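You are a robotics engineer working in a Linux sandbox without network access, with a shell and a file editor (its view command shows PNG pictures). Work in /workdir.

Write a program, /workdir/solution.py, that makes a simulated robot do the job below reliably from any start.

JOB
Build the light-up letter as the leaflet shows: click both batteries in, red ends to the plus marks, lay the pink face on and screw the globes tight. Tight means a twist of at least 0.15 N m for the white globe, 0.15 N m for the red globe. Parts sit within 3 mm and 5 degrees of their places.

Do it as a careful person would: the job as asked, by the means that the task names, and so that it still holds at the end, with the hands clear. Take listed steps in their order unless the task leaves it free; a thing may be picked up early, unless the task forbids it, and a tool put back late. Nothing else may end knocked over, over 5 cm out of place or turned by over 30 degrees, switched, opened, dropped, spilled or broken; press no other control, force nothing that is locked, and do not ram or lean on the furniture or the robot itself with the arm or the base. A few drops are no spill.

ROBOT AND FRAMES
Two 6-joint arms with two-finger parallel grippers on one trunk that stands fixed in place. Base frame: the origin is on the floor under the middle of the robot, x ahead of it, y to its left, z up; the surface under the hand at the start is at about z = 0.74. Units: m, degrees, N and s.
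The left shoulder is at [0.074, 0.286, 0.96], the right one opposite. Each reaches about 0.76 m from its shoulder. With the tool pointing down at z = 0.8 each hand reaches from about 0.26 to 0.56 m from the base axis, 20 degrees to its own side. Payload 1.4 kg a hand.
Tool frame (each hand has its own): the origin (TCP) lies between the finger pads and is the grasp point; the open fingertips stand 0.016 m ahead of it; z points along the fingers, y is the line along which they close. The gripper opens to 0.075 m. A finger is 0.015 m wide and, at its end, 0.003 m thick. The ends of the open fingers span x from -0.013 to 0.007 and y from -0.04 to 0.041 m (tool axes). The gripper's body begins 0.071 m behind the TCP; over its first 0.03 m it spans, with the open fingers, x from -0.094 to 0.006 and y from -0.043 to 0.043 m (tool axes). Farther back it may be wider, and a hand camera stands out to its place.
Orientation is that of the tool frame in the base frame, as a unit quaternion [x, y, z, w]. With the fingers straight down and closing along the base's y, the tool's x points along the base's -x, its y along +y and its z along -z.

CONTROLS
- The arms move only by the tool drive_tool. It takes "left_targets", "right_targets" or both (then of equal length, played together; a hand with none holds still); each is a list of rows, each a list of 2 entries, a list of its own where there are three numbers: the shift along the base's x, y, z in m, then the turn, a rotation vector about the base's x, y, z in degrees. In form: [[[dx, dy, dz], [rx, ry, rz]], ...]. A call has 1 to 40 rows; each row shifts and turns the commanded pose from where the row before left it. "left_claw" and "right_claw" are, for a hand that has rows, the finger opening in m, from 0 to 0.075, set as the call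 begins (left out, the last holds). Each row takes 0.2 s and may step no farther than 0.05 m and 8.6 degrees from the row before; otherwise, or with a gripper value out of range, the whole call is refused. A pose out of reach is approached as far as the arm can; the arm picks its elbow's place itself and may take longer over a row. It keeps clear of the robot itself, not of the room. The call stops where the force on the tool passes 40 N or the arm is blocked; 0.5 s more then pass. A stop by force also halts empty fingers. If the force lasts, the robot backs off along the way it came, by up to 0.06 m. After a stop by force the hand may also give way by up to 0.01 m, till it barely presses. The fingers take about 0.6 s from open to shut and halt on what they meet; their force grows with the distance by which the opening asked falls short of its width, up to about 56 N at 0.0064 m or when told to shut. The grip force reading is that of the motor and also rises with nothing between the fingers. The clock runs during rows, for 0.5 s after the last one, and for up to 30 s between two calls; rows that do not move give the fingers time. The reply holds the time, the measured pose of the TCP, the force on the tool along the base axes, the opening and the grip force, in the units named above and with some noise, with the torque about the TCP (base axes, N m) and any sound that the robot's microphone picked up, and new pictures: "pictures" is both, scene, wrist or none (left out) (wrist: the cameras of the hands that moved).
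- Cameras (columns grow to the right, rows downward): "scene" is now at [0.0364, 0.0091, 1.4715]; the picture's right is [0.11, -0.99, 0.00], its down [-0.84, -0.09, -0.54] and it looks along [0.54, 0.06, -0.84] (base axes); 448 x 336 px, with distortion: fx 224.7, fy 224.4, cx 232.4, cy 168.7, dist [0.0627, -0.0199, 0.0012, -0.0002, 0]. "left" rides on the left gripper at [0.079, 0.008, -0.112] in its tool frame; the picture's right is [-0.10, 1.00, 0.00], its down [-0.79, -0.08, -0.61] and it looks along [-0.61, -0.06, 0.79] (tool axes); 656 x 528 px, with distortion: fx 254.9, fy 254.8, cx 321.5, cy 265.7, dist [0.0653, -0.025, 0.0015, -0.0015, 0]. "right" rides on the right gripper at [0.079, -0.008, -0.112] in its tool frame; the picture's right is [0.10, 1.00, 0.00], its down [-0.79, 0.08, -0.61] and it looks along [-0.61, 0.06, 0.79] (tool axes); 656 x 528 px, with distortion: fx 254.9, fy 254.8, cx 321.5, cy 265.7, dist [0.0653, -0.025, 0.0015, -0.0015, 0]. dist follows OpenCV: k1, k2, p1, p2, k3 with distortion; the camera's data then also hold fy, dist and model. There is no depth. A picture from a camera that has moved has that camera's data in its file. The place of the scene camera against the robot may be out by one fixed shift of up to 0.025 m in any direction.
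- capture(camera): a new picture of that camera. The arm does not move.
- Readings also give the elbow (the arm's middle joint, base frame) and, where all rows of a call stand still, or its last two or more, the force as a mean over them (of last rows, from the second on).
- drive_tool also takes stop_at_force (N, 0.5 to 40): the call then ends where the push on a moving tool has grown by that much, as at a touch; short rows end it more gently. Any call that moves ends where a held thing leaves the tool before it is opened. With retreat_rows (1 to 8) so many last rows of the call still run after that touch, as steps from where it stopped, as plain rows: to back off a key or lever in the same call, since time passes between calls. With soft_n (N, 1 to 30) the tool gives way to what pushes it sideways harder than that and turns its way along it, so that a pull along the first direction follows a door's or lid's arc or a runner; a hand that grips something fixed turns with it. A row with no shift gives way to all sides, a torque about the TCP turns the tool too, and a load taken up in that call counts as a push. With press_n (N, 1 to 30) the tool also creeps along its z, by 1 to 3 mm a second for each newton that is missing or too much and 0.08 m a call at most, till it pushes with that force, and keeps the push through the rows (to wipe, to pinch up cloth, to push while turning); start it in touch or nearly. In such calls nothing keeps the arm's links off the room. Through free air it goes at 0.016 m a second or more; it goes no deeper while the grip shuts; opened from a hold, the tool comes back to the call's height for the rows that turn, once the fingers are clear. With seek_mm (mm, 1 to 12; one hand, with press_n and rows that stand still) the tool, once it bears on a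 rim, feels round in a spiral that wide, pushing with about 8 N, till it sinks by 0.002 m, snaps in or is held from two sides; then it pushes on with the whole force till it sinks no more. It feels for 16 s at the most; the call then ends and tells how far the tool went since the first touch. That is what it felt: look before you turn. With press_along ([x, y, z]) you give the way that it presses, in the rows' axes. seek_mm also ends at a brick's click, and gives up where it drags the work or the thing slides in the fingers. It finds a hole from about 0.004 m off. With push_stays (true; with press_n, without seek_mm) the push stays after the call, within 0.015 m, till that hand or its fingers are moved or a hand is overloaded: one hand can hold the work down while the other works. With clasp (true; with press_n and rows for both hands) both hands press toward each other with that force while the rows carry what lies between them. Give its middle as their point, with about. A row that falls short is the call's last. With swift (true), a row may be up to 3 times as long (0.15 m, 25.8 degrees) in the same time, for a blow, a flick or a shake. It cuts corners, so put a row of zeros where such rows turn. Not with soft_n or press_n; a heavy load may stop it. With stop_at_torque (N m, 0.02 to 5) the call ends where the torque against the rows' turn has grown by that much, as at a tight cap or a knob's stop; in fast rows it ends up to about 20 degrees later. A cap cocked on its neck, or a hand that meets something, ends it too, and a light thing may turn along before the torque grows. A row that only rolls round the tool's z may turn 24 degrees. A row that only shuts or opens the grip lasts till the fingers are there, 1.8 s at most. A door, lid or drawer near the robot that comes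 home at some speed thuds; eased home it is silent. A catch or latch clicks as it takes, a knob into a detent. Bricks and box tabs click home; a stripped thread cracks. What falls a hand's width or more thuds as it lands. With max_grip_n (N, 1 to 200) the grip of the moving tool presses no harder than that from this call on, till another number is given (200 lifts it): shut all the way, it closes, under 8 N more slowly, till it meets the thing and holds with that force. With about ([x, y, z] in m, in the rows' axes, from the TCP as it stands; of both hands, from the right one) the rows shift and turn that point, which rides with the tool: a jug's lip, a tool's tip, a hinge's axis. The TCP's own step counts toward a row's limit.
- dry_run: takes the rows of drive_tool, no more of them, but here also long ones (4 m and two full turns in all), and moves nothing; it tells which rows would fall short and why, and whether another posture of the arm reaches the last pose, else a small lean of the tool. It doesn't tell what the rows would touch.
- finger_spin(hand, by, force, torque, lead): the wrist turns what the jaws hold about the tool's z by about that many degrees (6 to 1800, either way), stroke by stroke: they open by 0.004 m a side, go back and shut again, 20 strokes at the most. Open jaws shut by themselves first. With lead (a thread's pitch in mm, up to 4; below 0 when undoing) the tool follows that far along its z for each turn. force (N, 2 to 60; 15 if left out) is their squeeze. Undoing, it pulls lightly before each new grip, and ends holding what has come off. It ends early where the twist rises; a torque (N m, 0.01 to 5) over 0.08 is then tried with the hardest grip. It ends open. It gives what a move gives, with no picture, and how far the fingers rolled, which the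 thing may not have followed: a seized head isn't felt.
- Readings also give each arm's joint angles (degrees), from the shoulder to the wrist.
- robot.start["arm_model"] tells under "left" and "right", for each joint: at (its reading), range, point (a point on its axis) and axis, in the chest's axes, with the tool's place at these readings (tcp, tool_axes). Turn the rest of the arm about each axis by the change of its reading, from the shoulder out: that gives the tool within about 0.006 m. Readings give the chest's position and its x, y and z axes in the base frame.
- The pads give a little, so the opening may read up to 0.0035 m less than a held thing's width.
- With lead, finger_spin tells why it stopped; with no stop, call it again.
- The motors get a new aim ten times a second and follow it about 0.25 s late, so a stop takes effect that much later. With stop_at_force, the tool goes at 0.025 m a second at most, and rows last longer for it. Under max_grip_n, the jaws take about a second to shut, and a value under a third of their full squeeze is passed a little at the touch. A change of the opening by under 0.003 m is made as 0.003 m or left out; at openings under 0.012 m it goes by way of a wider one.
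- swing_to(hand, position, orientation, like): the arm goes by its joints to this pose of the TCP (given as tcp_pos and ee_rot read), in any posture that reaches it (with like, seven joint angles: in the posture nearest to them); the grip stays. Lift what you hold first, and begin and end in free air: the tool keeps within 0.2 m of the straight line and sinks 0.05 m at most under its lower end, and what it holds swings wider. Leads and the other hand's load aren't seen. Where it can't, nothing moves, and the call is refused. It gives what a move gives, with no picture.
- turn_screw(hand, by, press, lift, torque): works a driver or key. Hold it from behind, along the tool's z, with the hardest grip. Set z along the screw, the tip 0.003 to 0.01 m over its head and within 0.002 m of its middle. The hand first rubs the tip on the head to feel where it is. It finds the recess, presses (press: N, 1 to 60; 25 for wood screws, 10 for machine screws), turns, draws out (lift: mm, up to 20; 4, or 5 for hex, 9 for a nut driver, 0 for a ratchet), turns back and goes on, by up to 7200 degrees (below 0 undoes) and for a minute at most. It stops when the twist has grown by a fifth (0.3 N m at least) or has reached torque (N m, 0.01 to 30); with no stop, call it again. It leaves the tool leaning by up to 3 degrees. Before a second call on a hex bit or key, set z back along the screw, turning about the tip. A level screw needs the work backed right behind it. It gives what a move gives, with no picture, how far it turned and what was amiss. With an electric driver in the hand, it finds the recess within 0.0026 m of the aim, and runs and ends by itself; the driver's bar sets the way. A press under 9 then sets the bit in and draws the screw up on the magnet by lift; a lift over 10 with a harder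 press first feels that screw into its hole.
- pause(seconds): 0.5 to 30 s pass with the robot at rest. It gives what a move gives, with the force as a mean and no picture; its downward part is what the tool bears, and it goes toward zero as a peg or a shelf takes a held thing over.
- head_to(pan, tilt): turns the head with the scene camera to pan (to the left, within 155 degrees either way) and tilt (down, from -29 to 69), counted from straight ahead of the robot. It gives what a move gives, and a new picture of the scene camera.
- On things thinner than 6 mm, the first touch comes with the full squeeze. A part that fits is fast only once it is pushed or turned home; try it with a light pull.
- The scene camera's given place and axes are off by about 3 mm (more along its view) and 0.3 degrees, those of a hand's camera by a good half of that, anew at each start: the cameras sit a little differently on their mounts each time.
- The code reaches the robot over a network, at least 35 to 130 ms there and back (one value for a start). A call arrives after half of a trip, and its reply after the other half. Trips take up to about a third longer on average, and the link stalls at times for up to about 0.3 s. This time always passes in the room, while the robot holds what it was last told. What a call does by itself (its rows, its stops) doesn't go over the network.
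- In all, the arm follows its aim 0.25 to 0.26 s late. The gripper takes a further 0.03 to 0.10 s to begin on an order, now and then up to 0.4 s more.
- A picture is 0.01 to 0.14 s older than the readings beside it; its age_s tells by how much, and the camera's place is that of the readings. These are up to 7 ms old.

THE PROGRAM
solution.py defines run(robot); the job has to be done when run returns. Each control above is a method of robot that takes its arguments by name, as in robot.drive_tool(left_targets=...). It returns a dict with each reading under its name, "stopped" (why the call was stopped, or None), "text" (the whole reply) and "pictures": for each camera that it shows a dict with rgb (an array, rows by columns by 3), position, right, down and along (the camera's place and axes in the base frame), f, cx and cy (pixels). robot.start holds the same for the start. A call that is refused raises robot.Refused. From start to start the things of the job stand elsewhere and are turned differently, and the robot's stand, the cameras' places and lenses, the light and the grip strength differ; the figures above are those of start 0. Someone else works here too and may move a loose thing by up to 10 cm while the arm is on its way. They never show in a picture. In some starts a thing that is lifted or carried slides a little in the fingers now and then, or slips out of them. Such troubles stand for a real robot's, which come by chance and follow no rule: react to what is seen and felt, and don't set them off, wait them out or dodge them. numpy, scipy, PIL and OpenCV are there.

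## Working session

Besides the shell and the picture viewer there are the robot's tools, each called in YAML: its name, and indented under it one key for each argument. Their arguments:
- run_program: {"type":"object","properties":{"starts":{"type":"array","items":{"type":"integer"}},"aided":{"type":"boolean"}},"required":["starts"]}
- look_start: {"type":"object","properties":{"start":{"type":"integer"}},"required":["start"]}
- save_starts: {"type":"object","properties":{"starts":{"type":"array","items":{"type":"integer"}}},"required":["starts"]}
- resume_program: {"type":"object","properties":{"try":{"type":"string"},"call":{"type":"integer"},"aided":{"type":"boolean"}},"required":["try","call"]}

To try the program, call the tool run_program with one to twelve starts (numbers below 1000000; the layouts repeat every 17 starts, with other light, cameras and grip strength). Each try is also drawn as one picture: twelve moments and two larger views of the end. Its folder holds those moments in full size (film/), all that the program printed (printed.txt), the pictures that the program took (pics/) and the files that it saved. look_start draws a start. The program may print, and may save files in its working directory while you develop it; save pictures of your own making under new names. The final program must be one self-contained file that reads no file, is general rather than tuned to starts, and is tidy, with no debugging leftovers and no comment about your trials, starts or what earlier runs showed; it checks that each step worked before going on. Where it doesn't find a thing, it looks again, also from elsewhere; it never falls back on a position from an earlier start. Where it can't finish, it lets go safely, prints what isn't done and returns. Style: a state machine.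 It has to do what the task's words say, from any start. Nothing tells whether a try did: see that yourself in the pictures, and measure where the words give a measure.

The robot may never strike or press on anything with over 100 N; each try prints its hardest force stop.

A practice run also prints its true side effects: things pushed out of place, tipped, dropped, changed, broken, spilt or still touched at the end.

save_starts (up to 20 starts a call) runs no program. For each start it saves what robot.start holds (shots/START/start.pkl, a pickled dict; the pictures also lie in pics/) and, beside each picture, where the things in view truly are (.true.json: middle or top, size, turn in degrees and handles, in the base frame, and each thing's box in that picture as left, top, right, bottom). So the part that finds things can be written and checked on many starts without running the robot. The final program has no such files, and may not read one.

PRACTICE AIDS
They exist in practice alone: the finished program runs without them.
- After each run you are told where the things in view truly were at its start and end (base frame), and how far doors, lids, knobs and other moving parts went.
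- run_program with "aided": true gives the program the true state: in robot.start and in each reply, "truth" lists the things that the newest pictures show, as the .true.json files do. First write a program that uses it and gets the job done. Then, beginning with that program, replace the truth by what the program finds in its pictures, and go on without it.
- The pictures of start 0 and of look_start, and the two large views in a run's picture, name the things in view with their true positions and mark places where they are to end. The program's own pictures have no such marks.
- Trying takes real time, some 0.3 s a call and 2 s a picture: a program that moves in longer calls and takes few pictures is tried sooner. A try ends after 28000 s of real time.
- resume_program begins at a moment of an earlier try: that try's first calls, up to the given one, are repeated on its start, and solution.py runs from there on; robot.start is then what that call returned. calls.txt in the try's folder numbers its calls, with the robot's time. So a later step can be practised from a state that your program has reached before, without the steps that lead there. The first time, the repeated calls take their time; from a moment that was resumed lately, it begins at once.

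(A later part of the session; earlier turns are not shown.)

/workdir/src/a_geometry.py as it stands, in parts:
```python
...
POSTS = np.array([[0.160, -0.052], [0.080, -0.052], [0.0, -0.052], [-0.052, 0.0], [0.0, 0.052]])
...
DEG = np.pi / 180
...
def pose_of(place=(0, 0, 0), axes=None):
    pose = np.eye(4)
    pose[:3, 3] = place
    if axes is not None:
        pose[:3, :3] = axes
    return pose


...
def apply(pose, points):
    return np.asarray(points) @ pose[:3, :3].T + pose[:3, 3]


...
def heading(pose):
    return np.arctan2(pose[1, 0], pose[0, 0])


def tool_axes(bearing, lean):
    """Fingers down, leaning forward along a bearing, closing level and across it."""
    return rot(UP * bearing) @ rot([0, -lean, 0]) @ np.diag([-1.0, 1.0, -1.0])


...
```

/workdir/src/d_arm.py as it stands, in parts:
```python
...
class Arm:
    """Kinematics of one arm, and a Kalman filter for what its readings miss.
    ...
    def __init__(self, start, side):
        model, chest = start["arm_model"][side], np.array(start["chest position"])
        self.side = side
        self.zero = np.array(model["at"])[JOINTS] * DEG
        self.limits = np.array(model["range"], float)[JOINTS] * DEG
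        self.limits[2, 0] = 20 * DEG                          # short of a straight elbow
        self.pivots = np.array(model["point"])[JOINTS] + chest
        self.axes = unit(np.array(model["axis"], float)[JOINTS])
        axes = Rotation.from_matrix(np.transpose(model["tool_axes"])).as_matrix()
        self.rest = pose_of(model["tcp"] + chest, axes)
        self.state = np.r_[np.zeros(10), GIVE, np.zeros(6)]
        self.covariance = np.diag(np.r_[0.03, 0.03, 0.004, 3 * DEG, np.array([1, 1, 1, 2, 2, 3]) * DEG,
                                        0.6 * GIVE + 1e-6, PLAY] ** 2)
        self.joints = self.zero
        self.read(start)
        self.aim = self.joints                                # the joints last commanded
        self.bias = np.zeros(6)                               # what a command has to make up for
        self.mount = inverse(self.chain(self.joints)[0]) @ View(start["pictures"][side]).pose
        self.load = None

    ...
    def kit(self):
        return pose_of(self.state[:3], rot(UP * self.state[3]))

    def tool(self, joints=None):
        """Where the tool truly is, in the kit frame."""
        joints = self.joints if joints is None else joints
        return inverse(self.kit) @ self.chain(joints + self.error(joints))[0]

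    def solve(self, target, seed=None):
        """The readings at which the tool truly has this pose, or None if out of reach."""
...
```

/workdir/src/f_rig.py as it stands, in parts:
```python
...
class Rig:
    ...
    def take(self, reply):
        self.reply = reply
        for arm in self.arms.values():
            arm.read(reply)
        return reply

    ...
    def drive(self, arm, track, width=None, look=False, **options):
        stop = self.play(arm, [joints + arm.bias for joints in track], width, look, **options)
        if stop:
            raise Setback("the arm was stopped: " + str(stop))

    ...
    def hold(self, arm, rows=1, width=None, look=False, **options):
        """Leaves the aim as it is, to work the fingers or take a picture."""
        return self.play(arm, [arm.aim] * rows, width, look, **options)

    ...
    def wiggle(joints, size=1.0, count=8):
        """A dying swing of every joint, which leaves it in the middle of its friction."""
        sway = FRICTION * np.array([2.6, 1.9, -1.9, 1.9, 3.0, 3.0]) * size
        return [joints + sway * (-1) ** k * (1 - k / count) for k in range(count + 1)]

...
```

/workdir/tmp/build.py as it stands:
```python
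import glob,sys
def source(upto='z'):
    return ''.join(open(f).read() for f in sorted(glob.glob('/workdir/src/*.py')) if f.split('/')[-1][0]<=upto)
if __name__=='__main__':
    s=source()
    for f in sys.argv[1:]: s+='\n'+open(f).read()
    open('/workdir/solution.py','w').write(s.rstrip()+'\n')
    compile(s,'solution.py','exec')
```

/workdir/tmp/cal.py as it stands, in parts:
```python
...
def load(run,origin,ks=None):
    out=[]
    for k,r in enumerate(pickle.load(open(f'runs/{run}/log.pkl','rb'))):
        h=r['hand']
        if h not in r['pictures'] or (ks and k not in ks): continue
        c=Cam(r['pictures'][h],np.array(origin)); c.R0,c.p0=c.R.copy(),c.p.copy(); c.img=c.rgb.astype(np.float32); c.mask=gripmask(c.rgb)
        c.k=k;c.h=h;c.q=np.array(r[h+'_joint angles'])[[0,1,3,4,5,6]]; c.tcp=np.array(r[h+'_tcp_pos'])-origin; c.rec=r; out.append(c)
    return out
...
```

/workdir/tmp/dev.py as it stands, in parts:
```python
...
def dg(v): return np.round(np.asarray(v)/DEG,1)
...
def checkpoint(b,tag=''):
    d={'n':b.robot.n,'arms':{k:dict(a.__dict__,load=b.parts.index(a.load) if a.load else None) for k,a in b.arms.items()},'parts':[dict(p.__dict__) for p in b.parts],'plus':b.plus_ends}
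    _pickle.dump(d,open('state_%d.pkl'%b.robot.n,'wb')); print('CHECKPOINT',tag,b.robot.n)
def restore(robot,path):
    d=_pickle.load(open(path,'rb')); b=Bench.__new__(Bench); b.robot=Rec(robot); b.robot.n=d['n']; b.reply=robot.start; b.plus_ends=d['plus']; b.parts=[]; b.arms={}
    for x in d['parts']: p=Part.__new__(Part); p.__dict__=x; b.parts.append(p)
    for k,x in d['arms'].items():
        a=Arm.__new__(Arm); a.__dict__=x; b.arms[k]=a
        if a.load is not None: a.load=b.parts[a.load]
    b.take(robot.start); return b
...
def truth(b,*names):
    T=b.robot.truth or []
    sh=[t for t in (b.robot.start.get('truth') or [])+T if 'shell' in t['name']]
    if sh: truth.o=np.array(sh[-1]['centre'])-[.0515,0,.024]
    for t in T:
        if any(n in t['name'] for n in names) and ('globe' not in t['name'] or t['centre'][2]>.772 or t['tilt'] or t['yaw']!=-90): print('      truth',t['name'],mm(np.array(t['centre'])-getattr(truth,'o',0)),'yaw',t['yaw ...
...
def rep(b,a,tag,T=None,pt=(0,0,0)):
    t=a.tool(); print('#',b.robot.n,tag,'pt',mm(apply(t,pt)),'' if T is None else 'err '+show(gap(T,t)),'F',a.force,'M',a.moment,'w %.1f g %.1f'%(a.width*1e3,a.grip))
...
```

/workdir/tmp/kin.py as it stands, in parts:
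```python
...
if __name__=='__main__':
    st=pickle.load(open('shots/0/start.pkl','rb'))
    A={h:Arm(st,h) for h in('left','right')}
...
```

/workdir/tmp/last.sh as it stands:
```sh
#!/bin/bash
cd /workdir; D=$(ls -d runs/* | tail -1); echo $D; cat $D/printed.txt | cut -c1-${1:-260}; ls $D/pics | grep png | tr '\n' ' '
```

```bash
/workdir/tmp/last.sh | head -24
```

```text
runs/016_start11
   look call 99 inliers 183 share 0.80 [-0.5 -0.7  0.4] mm [0.  0.2 0. ] deg
   look call 100 inliers 192 share 0.83 [-0.  -0.9  0.6] mm [0.  0.1 0.1] deg
60 [  66.1 -166.3   21.2]
# 103 hover pt [  66.2 -165.9   56.5] err [0.1 0.4 0.3] mm [ 0.3 -0.   0.1] deg F [-0.6 -0.7 -0.8] M [ 0.01  0.   -0.01] w 54.7 g 0.0
   look call 104 inliers 133 share 0.81 [ 0.  -0.1  0.1] mm [ 0.  -0.   0.1] deg
# 105 down pt [  65.1 -166.    21. ] err [-1.   0.2 -0.2] mm [0.1 0.2 0.2] deg F [-0.2  1.1  1.2] M [-0.01  0.05  0.03] w 54.7 g 0.0
# 106 shut pt [  65.4 -166.4   21.1] err [-0.7 -0.1 -0.1] mm [-0.1  0.1 -0.2] deg F [0.48 0.21 1.1 ] M [-0.03 -0.01  0.01] w 32.1 g 50.7
[-0.7  0.   2.9]
# 107 lift pt [  65.  -166.    39.6]  F [ 3.6  0.5 -2.4] M [ 0.08 -0.04  0.  ] w 32.1 g 51.0
      truth white globe [  66.5 -166.    36. ] yaw -90.0 tilt 0 {}
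   look call 108 inliers 86 share 0.75 [-0.3 -1.3  0. ] mm [-0.3  0.2 -0.1] deg
# 108 over pt [ -1.1 -53.8 105. ]  F [-2.3 -5.  -0.9] M [ 0.08 -0.04  0.  ] w 32.1 g 51.1
      truth white globe [ -0.5 -52.  101. ] yaw -40.0 tilt 0 {}
   look call 111 inliers 98 share 0.69 [-0.6 -0.8 -0.1] mm [-0.3  0.2  0.2] deg
# 111 hover pt [ -0.8 -53.5  79.6]  F [-0.4 -0.8 -0.6] M [0.01 0.   0.  ] w 32.1 g 50.5
      truth white globe [ -0.5 -52.   76. ] yaw -40.0 tilt 0 {}
CHECKPOINT  111
# 112 press 0.014 pt [ -0.2 -51.9  70.4]  F [ 0.   0.7 -0.6] M [0.   0.02 0.02] w 32.1 g 50.8
      truth white globe [  0.5 -51.   67. ] yaw -40.0 tilt 0 {}
# 113 press 0.008 pt [  0.2 -51.4  65.5]  F [-0.5  0.4  0.3] M [0.01 0.02 0.02] w 32.1 g 50.7
      truth white globe [  0.5 -51.   62. ] yaw -40.0 tilt 1 {}
# 114 press 0.002 pt [ -0.5 -52.   63.2]  F [-1.4 -3.6  4.4] M [0.06 0.45 0.  ] w 32.1 g 50.9
      truth white globe [  0.5 -52.   59. ] yaw -40.0 tilt 0 {}
```

```bash
cd /workdir && cat > tmp/x9.py <<'EOF'
def main(robot):
    b=restore(robot,'/workdir/runs/016_start11/state_121.pkl'); a=b.arms['right']
    g=a.load; off=g.in_hand[:3,3].copy()
    def at(p,be=0,le=0):
        R=tool_axes(be*DEG,le*DEG); return pose_of(np.array(p)-R@off,R)
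    P=np.r_[POSTS[2],.062]
    b.drive(a,[a.solve(at(P,-40))]*2); b.hold(a,2,width=.044,look=True); rep(b,a,'open',None,off); truth(b,'white')
    b.drive(a,[a.solve(at(P,x)) for x in range(-34,41,6)],look=True); rep(b,a,'back',None,off); truth(b,'white')
    for k in range(4):
        r=b.take(b.robot.finger_spin(hand='right',by=480,force=15,torque=.22,lead=2)); rep(b,a,'spin',None,off); print(dg(a.joints))
        b.robot.capture(camera='right'); truth(b,'white')
EOF
python3 tmp/build.py tmp/dev.py tmp/x9.py
```

```text
(no output)
```

resume_program:
  try: "016_start11"
  call: 121
  aided: true

```text
start 11: the program ran to its end; ended at 492 s after 11 calls; force stops 0; side effects: none; picture: runs/017_start11/film.png
truly, at the start (base frame, m): marquee letter face middle [0.346, 0.265, 0.763], turned 0.0 degrees; battery middle [0.262, -0.155, 0.76], turned 0.0 degrees; battery middle [0.262, -0.21, 0.76], turned 0.0 degrees; white globe middle [0.362, -0.155, 0.768], turned -90.0 degrees; red globe middle [0.362, -0.295, 0.768], turned -90.0 degrees; white globe middle [0.362, -0.225, 0.768], turned -90.0 degrees; red globe middle [0.432, -0.19, 0.768], turned -90.0 degrees; white globe middle [0.432, -0.26, 0.768], turned -90.0 degrees; marquee letter shell middle [0.346, 0.01, 0.773], turned 0.0 degrees; marquee letter work board middle [0.347, 0.01, 0.75], turned -90.0 degrees; marquee letter leaflet middle [0.679, 0.08, 0.873], turned -80.0 degrees
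truly, at the end (base frame, m): marquee letter face middle [0.349, 0.012, 0.779], turned 0.0 degrees; white globe middle [0.296, -0.041, 0.807], turned 112.0 degrees; red globe middle [0.362, -0.295, 0.768], turned -90.0 degrees; white globe middle [0.362, -0.225, 0.768], turned -90.0 degrees; red globe middle [0.432, -0.19, 0.768], turned -90.0 degrees; white globe middle [0.432, -0.26, 0.768], turned -90.0 degrees; marquee letter shell middle [0.348, 0.011, 0.773], turned 0.0 degrees; marquee letter work board middle [0.347, 0.01, 0.75], turned -90.0 degrees; lanyard peg middle [0.33, 0.727, 0.772], turned -90.0 degrees; lanyard peg middle [0.38, 0.727, 0.772], turned -90.0 degrees; marquee letter leaflet middle [0.679, 0.08, 0.873], turned -80.0 degrees; drying block middle [0.355, 0.752, 0.748], turned -90.0 degrees
# 123 open pt [ -1.1 -52.3  61.5]  F [ 0.09  0.07 -0.29] M [ 0.01  0.   -0.05] w 44.2 g 0.0
      truth white globe [  0.5 -52.   59. ] yaw -159.0 tilt 0 {}
# 124 back pt [  0.6 -51.3  63. ]  F [-2.1 -2.9  0.6] M [ 0.05 -0.03 -0.05] w 44.2 g 0.0
      truth white globe [  0.5 -52.   59. ] yaw -159.0 tilt 0 {}
   [call 125 t=268.1] None ['fingers rolled: 96.0', 'strokes: 5']
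# 125 spin pt [  4.1 -52.9  53.7]  F [0.74 0.52 0.  ] M [-0.02 -0.01  0.03] w 74.8 g 0.0
[ 41.4  25.9 114.8  40.5  91.8 117.7]
      truth white globe [  0.5 -52.   58. ] yaw 106.0 tilt 0 {}
   [call 127 t=343.6] None ['fingers rolled: 3.0', 'strokes: 3']
# 127 spin pt [  2.2 -55.1  52.7]  F [-0.16  0.07  0.12] M [-0.03  0.   -0.02] w 75.0 g 0.0
[ 41.3  24.9 116.7  38.8  91.7 117.9]
      truth white globe [ -0.5 -52.   58. ] yaw 106.0 tilt 0 {}
   [call 129 t=416.3] None ['fingers rolled: 3.0', 'strokes: 3']
# 129 spin pt [  2.2 -58.4  50.1]  F [-0.38  0.16  1.15] M [-0.01  0.1   0.  ] w 74.5 g 0.2
[ 40.2  25.5 116.8  38.9  90.3 117.3]
      truth white globe [ -0.5 -52.   58. ] yaw 105.0 tilt 0 {}
   [call 131 t=492.1] None ['fingers rolled: 3.0', 'strokes: 3']
# 131 spin pt [  4.9 -62.3  49.9]  F [-0.71 -0.2   0.31] M [-0.01  0.04 -0.05] w 75.0 g 0.1
[ 39.3  24.8 118.1  37.5  90.  117.6]
      truth white globe [ -0.5 -52.   58. ] yaw 112.0 tilt 0 {}
```

```bash
cd /workdir && cat > tmp/x9.py <<'EOF'
def main(robot):
    b=restore(robot,'/workdir/runs/016_start11/state_121.pkl'); a=b.arms['right']
    g=a.load; off=np.array([0,0,.003])
    def at(p,be=0,le=0):
        R=tool_axes(be*DEG,le*DEG); return pose_of(np.array(p)-R@off,R)
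    P=np.r_[POSTS[2],.0615]
    b.drive(a,[a.solve(at(P,-40))]*2)
    for k in range(12):
        b.hold(a,1,width=.046)
        b.drive(a,[a.solve(at(P,x)) for x in list(range(-33,81,7))+[80]]); rep(b,a,'back',None,off)
        if k==8: checkpoint(b)
        b.hold(a,1,width=0,max_grip_n=10)
        for be in (40,0,-40):
            b.drive(a,[a.solve(at(P,x)) for x in np.linspace(be+40,be,7)[1:]],look=be==-40); rep(b,a,'turn %s'%be,None,off)
        truth(b,'white'); P[2]=max(.054,P[2]-.00067)
    checkpoint(b)
EOF
python3 tmp/build.py tmp/dev.py tmp/x9.py
```

```text
(no output)
```

resume_program:
  try: "016_start11"
  call: 121
  aided: true

```text
start 11: the program ran to its end; ended at 343 s after 73 calls; force stops 0; side effects: marquee globe1 is still touched; picture: runs/018_start11/film.png
truly, at the start (base frame, m): marquee letter face middle [0.346, 0.265, 0.763], turned 0.0 degrees; battery middle [0.262, -0.155, 0.76], turned 0.0 degrees; battery middle [0.262, -0.21, 0.76], turned 0.0 degrees; white globe middle [0.362, -0.155, 0.768], turned -90.0 degrees; red globe middle [0.362, -0.295, 0.768], turned -90.0 degrees; white globe middle [0.362, -0.225, 0.768], turned -90.0 degrees; red globe middle [0.432, -0.19, 0.768], turned -90.0 degrees; white globe middle [0.432, -0.26, 0.768], turned -90.0 degrees; marquee letter shell middle [0.346, 0.01, 0.773], turned 0.0 degrees; marquee letter work board middle [0.347, 0.01, 0.75], turned -90.0 degrees; marquee letter leaflet middle [0.679, 0.08, 0.873], turned -80.0 degrees
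truly, at the end (base frame, m): marquee letter face middle [0.347, 0.011, 0.779], turned -1.0 degrees; white globe middle [0.295, -0.041, 0.803], turned -58.0 degrees; red globe middle [0.362, -0.295, 0.768], turned -90.0 degrees; white globe middle [0.362, -0.225, 0.768], turned -90.0 degrees; red globe middle [0.432, -0.19, 0.768], turned -90.0 degrees; white globe middle [0.432, -0.26, 0.768], turned -90.0 degrees; marquee letter shell middle [0.347, 0.01, 0.773], turned -1.0 degrees; marquee letter work board middle [0.347, 0.01, 0.75], turned -90.0 degrees; lanyard peg middle [0.33, 0.727, 0.772], turned -90.0 degrees; lanyard peg middle [0.38, 0.727, 0.772], turned -90.0 degrees; marquee letter leaflet middle [0.679, 0.08, 0.873], turned -80.0 degrees; drying block middle [0.355, 0.752, 0.748], turned -90.0 degrees
6 -0.02] w 45.9 g 0.1
# 162 turn 40 pt [ -1.8 -53.7  55.5]  F [-5.4 -4.2  0.8] M [ 0.12 -0.04  0.09] w 32.6 g 7.1
# 163 turn 0 pt [ -2.2 -51.9  55. ]  F [ 0.5 -0.5 -0.6] M [ 0.11 -0.06  0.04] w 32.6 g 7.5
# 164 turn -40 pt [ -1.8 -51.2  54.8]  F [0.4 1.3 0.2] M [ 0.04 -0.05  0.08] w 32.6 g 7.2
      truth white globe [  0.5 -52.   53. ] yaw 90.0 tilt 0 {}
# 166 back pt [ -0.3 -54.2  54.6]  F [ 1.5  1.1 -0.8] M [-0.02  0.01 -0.03] w 45.7 g 0.1
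# 168 turn 40 pt [ -1.9 -53.   55.5]  F [-2.3 -1.6 -0.1] M [0.01 0.03 0.05] w 33.0 g 11.5
# 169 turn 0 pt [ -2.2 -51.5  55.1]  F [2.5 3.1 0.5] M [-0.05  0.06  0.04] w 33.0 g 10.9
# 170 turn -40 pt [ -1.6 -50.3  54.7]  F [ 0.9  2.6 -0.4] M [0.03 0.07 0.04] w 33.0 g 10.9
      truth white globe [ -0.5 -51.   54. ] yaw -29.0 tilt 0 {}
# 172 back pt [  0.1 -53.2  54.8]  F [-0.4  0.9 -1.2] M [ 0.02 -0.01 -0.06] w 46.1 g 0.0
CHECKPOINT  172
# 174 turn 40 pt [ -2.  -52.8  54.6]  F [-2.3 -1.7  0.2] M [0.03 0.01 0.21] w 33.0 g 10.4
# 175 turn 0 pt [ -3.4 -51.3  54.7]  F [1.4 0.5 0.6] M [0.16 0.   0.13] w 32.8 g 8.8
# 176 turn -40 pt [ -2.3 -50.   54.1]  F [-2.2 -1.9  0.8] M [ 0.1  -0.06  0.14] w 33.0 g 9.2
      truth white globe [ -0.5 -51.   54. ] yaw -54.0 tilt 0 {}
# 178 back pt [  0.5 -53.2  53.6]  F [ 1.8  0.7 -0.5] M [0.02 0.02 0.  ] w 45.7 g 0.1
# 180 turn 40 pt [ -1.  -52.9  54.6]  F [ 1.  -0.3 -0.2] M [0.13 0.03 0.3 ] w 33.0 g 9.8
# 181 turn 0 pt [ -2.2 -51.6  53.7]  F [0.3 2.6 1.6] M [0.02 0.04 0.11] w 32.8 g 9.0
# 182 turn -40 pt [ -2.4 -50.3  53.3]  F [-2.9 -1.9  0.2] M [ 0.01 -0.04  0.25] w 32.8 g 9.1
      truth white globe [ -0.5 -51.   53. ] yaw -58.0 tilt 0 {}
# 184 back pt [ -0.4 -54.2  52.7]  F [ 0.9  3.5 -1.2] M [ 0.01 -0.02 -0.04] w 45.7 g 0.0
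# 186 turn 40 pt [ -0.6 -52.1  52.2]  F [4.2 3.2 0.1] M [0.02 0.14 0.24] w 32.6 g 9.6
# 187 turn 0 pt [ -3.  -52.6  50.9]  F [-3.7 -2.   0.5] M [ 0.09 -0.02  0.2 ] w 32.6 g 9.9
# 188 turn -40 pt [ -3.  -49.9  50.8]  F [-2.7 -1.9 -0.6] M [ 0.04 -0.06  0.21] w 32.5 g 8.7
      truth white globe [ -0.5 -51.   54. ] yaw -58.0 tilt 0 {}
# 190 back pt [  0.9 -53.   52.9]  F [ 2.1  3.7 -0.7] M [-0.04  0.06 -0.02] w 46.4 g 0.0
# 192 turn 40 pt [ -0.8 -52.3  51.9]  F [-1.4 -0.9  0.4] M [-0.02 -0.13  0.12] w 32.8 g 7.1
# 193 turn 0 pt [ -1.8 -51.3  51.2]  F [ 3.1  4.8 -0.4] M [-0.1  -0.02  0.17] w 32.8 g 6.9
# 194 turn -40 pt [ -2.4 -50.   51. ]  F [0.9 2.3 0.2] M [ 0.02 -0.06  0.13] w 32.6 g 5.9
      truth white globe [ -0.5 -51.   54. ] yaw -58.0 tilt 0 {}
CHECKPOINT  194
```

```bash
/workdir/tmp/last.sh | head -42
```

```text
runs/018_start11
# 124 back pt [ -0.8 -53.9  59.9]  F [-1.3 -2.  -0.2] M [ 0.01 -0.02 -0.03] w 46.2 g 0.0
# 126 turn 40 pt [ -3.  -52.9  60.3]  F [-0.5 -0.2 -0.5] M [0.16 0.03 0.07] w 32.6 g 8.0
# 127 turn 0 pt [ -2.5 -52.   59.5]  F [3.2 1.7 0.1] M [ 0.11 -0.05  0.07] w 32.6 g 7.2
# 128 turn -40 pt [ -1.7 -49.8  59.3]  F [1.6 3.  0.2] M [0.03 0.06 0.02] w 32.6 g 7.7
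      truth white globe [ -0.5 -51.   58. ] yaw 82.0 tilt 0 {}
# 130 back pt [  0.4 -53.8  59.6]  F [ 3.5  4.8 -1.5] M [-0.09  0.05 -0.05] w 45.7 g 0.1
# 132 turn 40 pt [ -2.1 -52.9  60.2]  F [1.7 1.3 0.7] M [0.03 0.01 0.08] w 33.0 g 11.0
# 133 turn 0 pt [ -2.4 -51.5  59.9]  F [ 3.4  3.3 -0.1] M [-0.03  0.11  0.04] w 33.0 g 11.0
# 134 turn -40 pt [ -1.7 -50.2  59.4]  F [2.7 2.5 1.3] M [-0.08  0.05  0.1 ] w 33.0 g 11.0
      truth white globe [ -0.5 -51.   57. ] yaw -37.0 tilt 0 {}
# 136 back pt [ -0.6 -53.8  58.1]  F [1.  2.3 0.1] M [-0.02  0.03  0.01] w 45.9 g 0.1
# 138 turn 40 pt [ -2.7 -53.4  58.4]  F [ 0.2  0.9 -0.2] M [0.08 0.02 0.05] w 33.0 g 9.0
# 139 turn 0 pt [ -2.6 -51.4  58. ]  F [ 1.3  1.1 -0.6] M [ 0.11 -0.03  0.06] w 33.0 g 9.2
# 140 turn -40 pt [ -1.9 -49.8  57.9]  F [ 4.9  3.9 -0.5] M [-0.09  0.11  0.07] w 33.0 g 9.3
      truth white globe [  0.5 -51.   57. ] yaw -156.0 tilt 0 {}
# 142 back pt [  0.2 -54.1  58.9]  F [ 2.6  2.3 -1.5] M [-0.09 -0.01 -0.08] w 46.1 g 0.1
# 144 turn 40 pt [ -3.  -53.6  58.1]  F [-4.  -3.8  0.3] M [0.13 0.06 0.09] w 32.6 g 8.5
# 145 turn 0 pt [ -2.6 -51.7  57.8]  F [-1.4 -0.9 -0.3] M [ 0.11 -0.03  0.05] w 32.6 g 8.7
# 146 turn -40 pt [ -2.3 -50.7  57.3]  F [-3.3 -2.2 -0.1] M [ 0.04 -0.13  0.05] w 32.6 g 8.0
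      truth white globe [  0.5 -52.   55. ] yaw 86.0 tilt 0 {}
# 148 back pt [  0.2 -53.4  57.1]  F [ 0.7  0.4 -1.1] M [ 0.    0.02 -0.03] w 45.6 g 0.1
# 150 turn 40 pt [ -2.3 -53.3  57.5]  F [-0.1 -0.1  0.2] M [0.02 0.   0.06] w 32.8 g 11.3
# 151 turn 0 pt [ -1.9 -51.7  57. ]  F [1.  0.2 0.6] M [0.02 0.05 0.09] w 32.8 g 11.0
# 152 turn -40 pt [ -1.6 -50.1  56.8]  F [2.1 2.7 0. ] M [ 0.03 -0.01  0.03] w 32.8 g 10.6
      truth white globe [ -0.5 -52.   56. ] yaw -33.0 tilt 0 {}
# 154 back pt [ -0.5 -54.   56.1]  F [ 0.4  0.2 -0.4] M [-0.03  0.02  0.  ] w 45.7 g 0.0
# 156 turn 40 pt [ -2.2 -53.2  56.3]  F [-2.5 -2.7 -0.4] M [0.07 0.09 0.06] w 33.0 g 9.7
# 157 turn 0 pt [ -2.  -51.2  55.8]  F [2.1 2.4 0.4] M [-0.03  0.    0.07] w 33.0 g 10.0
# 158 turn -40 pt [ -1.4 -49.9  55.7]  F [ 2.2  4.  -0.2] M [-0.11  0.13  0.03] w 33.0 g 10.6
      truth white globe [  0.5 -51.   54. ] yaw -152.0 tilt 0 {}
# 160 back pt [  0.4 -52.7  56.4]  F [ 3.5  4.6 -1.7] M [-0.05  0.06 -0.02] w 45.9 g 0.1
# 162 turn 40 pt [ -1.8 -53.7  55.5]  F [-5.4 -4.2  0.8] M [ 0.12 -0.04  0.09] w 32.6 g 7.1
# 163 turn 0 pt [ -2.2 -51.9  55. ]  F [ 0.5 -0.5 -0.6] M [ 0.11 -0.06  0.04] w 32.6 g 7.5
# 164 turn -40 pt [ -1.8 -51.2  54.8]  F [0.4 1.3 0.2] M [ 0.04 -0.05  0.08] w 32.6 g 7.2
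      truth white globe [  0.5 -52.   53. ] yaw 90.0 tilt 0 {}
# 166 back pt [ -0.3 -54.2  54.6]  F [ 1.5  1.1 -0.8] M [-0.02  0.01 -0.03] w 45.7 g 0.1
# 168 turn 40 pt [ -1.9 -53.   55.5]  F [-2.3 -1.6 -0.1] M [0.01 0.03 0.05] w 33.0 g 11.5
# 169 turn 0 pt [ -2.2 -51.5  55.1]  F [2.5 3.1 0.5] M [-0.05  0.06  0.04] w 33.0 g 10.9
# 170 turn -40 pt [ -1.6 -50.3  54.7]  F [ 0.9  2.6 -0.4] M [0.03 0.07 0.04] w 33.0 g 10.9
      truth white globe [ -0.5 -51.   54. ] yaw -29.0 tilt 0 {}
# 172 back pt [  0.1 -53.2  54.8]  F [-0.4  0.9 -1.2] M [ 0.02 -0.01 -0.06] w 46.1 g 0.0
```

```bash
cd /workdir && cat > tmp/x9.py <<'EOF'
def main(robot):
    b=restore(robot,'/workdir/runs/018_start11/state_194.pkl'); a=b.arms['right']
    g=a.load; off=np.array([0,0,.003])
    def at(p,be=0,le=0):
        R=tool_axes(be*DEG,le*DEG); return pose_of(np.array(p)-R@off,R)
    P=np.r_[POSTS[2],.056]
    be=-40
    for grip in (10,14,18,24,32,45):
        b.hold(a,1,width=.046)
        b.drive(a,[a.solve(at(P,x)) for x in np.linspace(be,40,12)[1:]]+b.wiggle(a.solve(at(P,40)),.6)); rep(b,a,'back',None,off)
        b.hold(a,1,width=0,max_grip_n=grip)
        for be in (38,36,34,31,28,20,10):
            b.drive(a,[a.solve(at(P,be))]*3,look=True); t=[t['yaw'] for t in b.robot.truth if 'white' in t['name'] and t['centre'][2]>.79]+[t['yaw'] for t in b.robot.truth if 'shell' in t['name'] or 'board' in t['name']]
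            print(grip,be,'tool %.1f'%(heading(a.tool())/DEG%360-180),'Mz',a.moment[2],'g',a.grip,t,'dq6 %.2f'%((a.aim-a.joints)[5]/DEG))
    checkpoint(b)
EOF
python3 tmp/build.py tmp/dev.py tmp/x9.py
```

```text
(no output)
```

resume_program:
  try: "018_start11"
  call: 194
  aided: true

```text
start 11: the program ran to its end; ended at 441 s after 60 calls; force stops 0; side effects: marquee globe1 is still touched; picture: runs/019_start11/film.png
truly, at the start (base frame, m): marquee letter face middle [0.346, 0.265, 0.763], turned 0.0 degrees; battery middle [0.262, -0.155, 0.76], turned 0.0 degrees; battery middle [0.262, -0.21, 0.76], turned 0.0 degrees; white globe middle [0.362, -0.155, 0.768], turned -90.0 degrees; red globe middle [0.362, -0.295, 0.768], turned -90.0 degrees; white globe middle [0.362, -0.225, 0.768], turned -90.0 degrees; red globe middle [0.432, -0.19, 0.768], turned -90.0 degrees; white globe middle [0.432, -0.26, 0.768], turned -90.0 degrees; marquee letter shell middle [0.346, 0.01, 0.773], turned 0.0 degrees; marquee letter work board middle [0.347, 0.01, 0.75], turned -90.0 degrees; marquee letter leaflet middle [0.679, 0.08, 0.873], turned -80.0 degrees
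truly, at the end (base frame, m): marquee letter face middle [0.348, 0.011, 0.779], turned -1.0 degrees; white globe middle [0.296, -0.041, 0.803], turned -73.0 degrees; red globe middle [0.362, -0.295, 0.768], turned -90.0 degrees; white globe middle [0.362, -0.225, 0.768], turned -90.0 degrees; red globe middle [0.432, -0.19, 0.768], turned -90.0 degrees; white globe middle [0.432, -0.26, 0.768], turned -90.0 degrees; marquee letter shell middle [0.348, 0.01, 0.773], turned -1.0 degrees; marquee letter work board middle [0.347, 0.01, 0.75], turned -90.0 degrees; lanyard peg middle [0.33, 0.727, 0.772], turned -90.0 degrees; lanyard peg middle [0.38, 0.727, 0.772], turned -90.0 degrees; marquee letter leaflet middle [0.679, 0.08, 0.873], turned -80.0 degrees; drying block middle [0.355, 0.752, 0.748], turned -90.0 degrees
 tool 38.8 Mz 0.16 g 10.6 [-58.0, -1.0, -90.0] dq6 1.03
14 36 tool 37.3 Mz 0.24 g 10.5 [-58.0, -1.0, -90.0] dq6 1.41
14 34 tool 35.8 Mz 0.19 g 11.5 [-59.0, -1.0, -90.0] dq6 1.80
14 31 tool 32.4 Mz 0.23 g 11.4 [-59.0, -1.0, -90.0] dq6 1.47
14 28 tool 29.3 Mz 0.19 g 11.6 [-59.0, -1.0, -90.0] dq6 1.35
14 20 tool 21.1 Mz 0.11 g 11.0 [-59.0, -1.0, -90.0] dq6 1.22
14 10 tool 11.3 Mz 0.21 g 9.3 [-59.0, -1.0, -90.0] dq6 1.33
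# 216 back pt [ -0.1 -52.2  55.5]  F [ 0.5 -0.1 -0.2] M [ 0.01 -0.01 -0.02] w 45.7 g 0.0
18 38 tool 39.3 Mz 0.18 g 14.9 [-58.0, -1.0, -90.0] dq6 1.43
18 36 tool 37.8 Mz 0.25 g 15.4 [-59.0, -1.0, -90.0] dq6 1.81
18 34 tool 36.0 Mz 0.27 g 16.0 [-59.0, -1.0, -90.0] dq6 2.10
18 31 tool 33.0 Mz 0.27 g 16.4 [-59.0, -1.0, -90.0] dq6 1.97
18 28 tool 29.8 Mz 0.28 g 16.9 [-59.0, -1.0, -90.0] dq6 1.75
18 20 tool 21.3 Mz 0.18 g 15.4 [-59.0, -1.0, -90.0] dq6 1.31
18 10 tool 11.7 Mz 0.23 g 14.5 [-59.0, -1.0, -90.0] dq6 1.63
# 226 back pt [  1.2 -51.   56.9]  F [ 0.2 -0.7 -0.3] M [ 0.03 -0.04  0.04] w 46.6 g 0.0
24 38 tool 39.0 Mz 0.2 g 20.2 [-59.0, -1.0, -90.0] dq6 1.24
24 36 tool 38.6 Mz 0.32 g 24.9 [-60.0, -1.0, -90.0] dq6 2.62
24 34 tool 37.2 Mz 0.44 g 24.5 [-61.0, -1.0, -90.0] dq6 3.19
24 31 tool 33.9 Mz 0.35 g 24.7 [-62.0, -1.0, -90.0] dq6 2.77
24 28 tool 30.1 Mz 0.39 g 26.3 [-62.0, -1.0, -90.0] dq6 2.05
24 20 tool 22.0 Mz 0.25 g 25.3 [-62.0, -1.0, -90.0] dq6 1.92
24 10 tool 12.3 Mz 0.34 g 23.7 [-62.0, -1.0, -90.0] dq6 2.23
# 236 back pt [ -0.8 -52.9  55.3]  F [-1.5 -0.6  0.2] M [ 0.02 -0.01  0.01] w 46.2 g 0.0
32 38 tool 39.0 Mz 0.23 g 30.1 [-62.0, -1.0, -90.0] dq6 1.24
32 36 tool 38.7 Mz 0.35 g 30.1 [-63.0, -1.0, -90.0] dq6 2.61
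32 34 tool 37.7 Mz 0.49 g 29.7 [-63.0, -1.0, -90.0] dq6 3.60
32 31 tool 35.2 Mz 0.54 g 29.6 [-65.0, -1.0, -90.0] dq6 3.97
32 28 tool 32.4 Mz 0.58 g 30.6 [-66.0, -1.0, -90.0] dq6 4.14
32 20 tool 22.5 Mz 0.33 g 30.8 [-66.0, -1.0, -90.0] dq6 2.31
32 10 tool 12.5 Mz 0.35 g 30.3 [-66.0, -1.0, -90.0] dq6 2.43
# 246 back pt [ -0.3 -53.1  55.2]  F [-3.5 -2.7  1. ] M [ 0.04 -0.04 -0.04] w 46.4 g 0.1
45 38 tool 39.1 Mz 0.26 g 43.9 [-66.0, -1.0, -90.0] dq6 1.23
45 36 tool 38.8 Mz 0.42 g 44.1 [-66.0, -1.0, -90.0] dq6 2.82
45 34 tool 38.0 Mz 0.52 g 44.4 [-66.0, -1.0, -90.0] dq6 3.79
45 31 tool 35.8 Mz 0.76 g 44.3 [-67.0, -1.0, -90.0] dq6 4.47
45 28 tool 33.2 Mz 0.72 g 44.4 [-69.0, -1.0, -90.0] dq6 4.85
45 20 tool 25.2 Mz 0.77 g 44.8 [-73.0, -1.0, -90.0] dq6 4.82
45 10 tool 12.6 Mz 0.35 g 45.9 [-73.0, -1.0, -90.0] dq6 2.43
CHECKPOINT  254
```

```bash
/workdir/tmp/last.sh | head -12
```

```text
runs/019_start11
# 196 back pt [  0.3 -51.3  56.3]  F [-1.1 -1.  -1.2] M [ 0.   -0.02  0.  ] w 46.4 g 0.1
10 38 tool 39.2 Mz 0.17 g 11.4 [-58.0, -1.0, -90.0] dq6 1.34
10 36 tool 37.7 Mz 0.24 g 11.5 [-58.0, -1.0, -90.0] dq6 1.82
10 34 tool 35.6 Mz 0.2 g 12.5 [-58.0, -1.0, -90.0] dq6 1.60
10 31 tool 32.6 Mz 0.21 g 13.1 [-58.0, -1.0, -90.0] dq6 1.57
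10 28 tool 29.3 Mz 0.2 g 12.5 [-58.0, -1.0, -90.0] dq6 1.35
10 20 tool 20.9 Mz 0.13 g 10.2 [-58.0, -1.0, -90.0] dq6 1.02
10 10 tool 11.6 Mz 0.22 g 11.0 [-58.0, -1.0, -90.0] dq6 1.53
# 206 back pt [ -0.7 -51.8  55.5]  F [ 0.1  0.8 -0.5] M [ 0.01 -0.03  0.01] w 45.6 g 0.0
14 38 tool 38.8 Mz 0.16 g 10.6 [-58.0, -1.0, -90.0] dq6 1.03
14 36 tool 37.3 Mz 0.24 g 10.5 [-58.0, -1.0, -90.0] dq6 1.41
```

```bash
cd /workdir && cat > tmp/t7.py <<'EOF'
from off import *
d=pickle.load(open('shots/0/start.pkl','rb'))
arms={s:Arm(d,s) for s in('left','right')}
print(dg(arms['left'].limits), d['arm_model']['left']['range'])
LAY={0:(.496,.01),1:(.546,-.04),2:(.496,.11),3:(.446,-.04),5:(.446,.06),7:(.496,.16),8:(.496,.06),9:(.446,.01),10:(.396,.06),11:(.346,.01),13:(.396,.11),16:(.396,-.04)}
def span(a,p,le):
    P=apply(a.kit,p); rad=np.arctan2(P[1]-a.pivots[0][1],P[0]-a.pivots[0][0])
    ok=[]
    for sg in(1,-1):
        q=np.array([rad,.5,1.5,.7,np.pi/2,0]); n=None
        for be in np.arange(0,120,4)*sg:
            R=tool_axes(rad+be*DEG,le*DEG); T=pose_of(p-R@[0,0,.003],R); q=a.solve(T,q)
            cam=apply(a.kit@T,a.mount[:3,3])
            if q is None or (cam[0]<.2 and cam[2]<.88): break
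            n=be
        ok.append(n)
    return ok
for s in (1,8,0,2,7,3,5,11,13):
    sx,sy=LAY[s]
    for k,p in enumerate(POSTS):
        out=[]
        for side,a in arms.items():
            a.state[:4]=[sx-.0515,sy,.749,0]; P=apply(a.kit,np.r_[p,0]); r=np.linalg.norm(P[:2]-a.pivots[0][:2])
            res=[span(a,np.r_[p,.064],le) for le in(0,10,20,30,40,45,50)]
            out.append('%s r=%.3f '%(side[0],r)+' '.join('%4s'%('-' if x[0] is None else x[0]-x[1]) for x in res))
        print(s,k,' | '.join(out))
EOF
python3 tmp/t7.py
```

```text
[[-148.  173.]
 [ -88.  118.]
 [  20.  175.]
 [ -88.   88.]
 [   2.  178.]
 [-118.  118.]] [[-148.0, 173.0], [-88.0, 118.0], [0.0, 0.0], [2.0, 175.0], [-88.0, 88.0], [2.0, 178.0], [-118.0, 118.0]]
1 0 l r=0.712    -    -    -    -    -    -    - | r r=0.630    -    -    -    -   64   88   96
1 1 l r=0.647    -    -    -    -   32   64   80 | r r=0.555    -    -   88  128  144  144  144
1 2 l r=0.585    -    -    -   88  112  120  128 | r r=0.482    -  232  224  208  192  184  184
1 3 l r=0.512    -  232  200  184  176  176  168 | r r=0.463  232  232  224  208  200  192  184
1 4 l r=0.521    -  232  184  176  168  168  168 | r r=0.535    -    -  144  160  160  160  160
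8 0 l r=0.618    -    -    -    -   80   96  104 | r r=0.626    -    -    -    -   72   88  104
8 1 l r=0.549    -    -  104  136  144  152  152 | r r=0.557    -    -   76  128  140  144  144
8 2 l r=0.483    -  232  224  208  192  184  184 | r r=0.493    -  232  224  200  184  184  176
8 3 l r=0.410  232  232  224  208  200  192  184 | r r=0.490    -  232  224  200  192  184  176
8 4 l r=0.428  232  232  224  208  200  192  184 | r r=0.564    -    -   48  120  136  136  144
0 0 l r=0.643    -    -    -    -   40   72   88 | r r=0.603    -    -    -   48   96  112  120
0 1 l r=0.577    -    -    -   96  120  128  136 | r r=0.531    -    -  152  160  160  160  160
0 2 l r=0.515    -  232  200  184  176  168  168 | r r=0.463  232  232  224  208  200  192  184
0 3 l r=0.441  232  232  224  208  200  192  184 | r r=0.455  232  232  224  208  200  192  184
0 4 l r=0.452  232  232  224  208  200  192  184 | r r=0.528    -    -  168  168  160  160  160
2 0 l r=0.596    -    -    -   64  104  112  120 | r r=0.652    -    -    -    -   16   56   80
2 1 l r=0.524    -    -  176  168  168  168  160 | r r=0.586    -    -    -   80  112  120  128
2 2 l r=0.454  232  232  224  208  200  192  184 | r r=0.525    -    -  168  168  168  168  160
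2 3 l r=0.383  232  232  224  208  192  192  184 | r r=0.528    -    -  168  168  164  160  160
2 4 l r=0.409  232  232  224  208  200  192  184 | r r=0.601    -    -    -   48  104  112  120
7 0 l r=0.577    -    -    -   96  120  128  136 | r r=0.680    -    -    -    -    -    -   40
7 1 l r=0.503    -  232  216  192  184  176  176 | r r=0.618    -    -    -    -   80   96  104
7 2 l r=0.430  232  232  224  208  200  192  184 | r r=0.561    -    -   64  120  136  144  144
7 3 l r=0.361  232  232  224  208  192  184  176 | r r=0.568    -    -    -  112  128  136  136
7 4 l r=0.395  232  232  224  208  200  192  184 | r r=0.640    -    -    -    -   48   72   88
3 0 l r=0.631    -    -    -    -   64   80   96 | r r=0.537    -    -  144  152  160  160  160
3 1 l r=0.571    -    -    -  112  128  136  136 | r r=0.464  232  232  224  208  200  192  184
3 2 l r=0.515    -  232  192  184  176  168  168 | r r=0.394  232  232  224  208  200  192  184
3 3 l r=0.442  232  232  224  208  200  192  184 | r r=0.384  232  232  224  208  192  192  184
3 4 l r=0.442  232  232  224  208  200  192  184 | r r=0.457  232  232  224  208  200  192  184
5 0 l r=0.574    -    -    -  104  128  128  136 | r r=0.583    -    -    -   88  120  128  128
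5 1 l r=0.507    -  232  208  192  176  176  168 | r r=0.516    -  232  192  180  176  168  168
5 2 l r=0.444  232  232  224  208  200  192  184 | r r=0.455  232  232  224  208  200  192  184
5 3 l r=0.371  232  232  224  208  192  184  184 | r r=0.458  232  232  224  208  200  192  184
5 4 l r=0.384  232  232  224  208  192  192  184 | r r=0.531    -    -  160  160  160  160  160
11 0 l r=0.522    -  232  176  176  168  168  168 | r r=0.471  232  232  224  208  200  192  184
11 1 l r=0.465  232  232  224  208  200  192  184 | r r=0.407  232  232  224  208  200  192  184
11 2 l r=0.415  232  232  224  120  112  104  100 | r r=0.349  232  232  224  112  100   96   88
11 3 l r=0.343  232  232  224    -    -    -    - | r r=0.360  232  232  224    -    -    -    -
11 4 l r=0.334  232  232  224  108   96   92   88 | r r=0.431  232  232  224  120  112  108  104
13 0 l r=0.506    -  232  208  192  176  176  168 | r r=0.571    -    -    -  112  128  136  136
13 1 l r=0.438  232  232  224  208  200  192  184 | r r=0.511    -  232  200  184  176  176  168
13 2 l r=0.374  232  232  224  208  192  192  184 | r r=0.457  232  232  224  208  200  192  184
13 3 l r=0.300  232  232  216    -    -    -    - | r r=0.471  232  232  224  124  116  112  104
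13 4 l r=0.316  232  232  216  208  192  184  176 | r r=0.543    -    -  128  144  152  152  152
```

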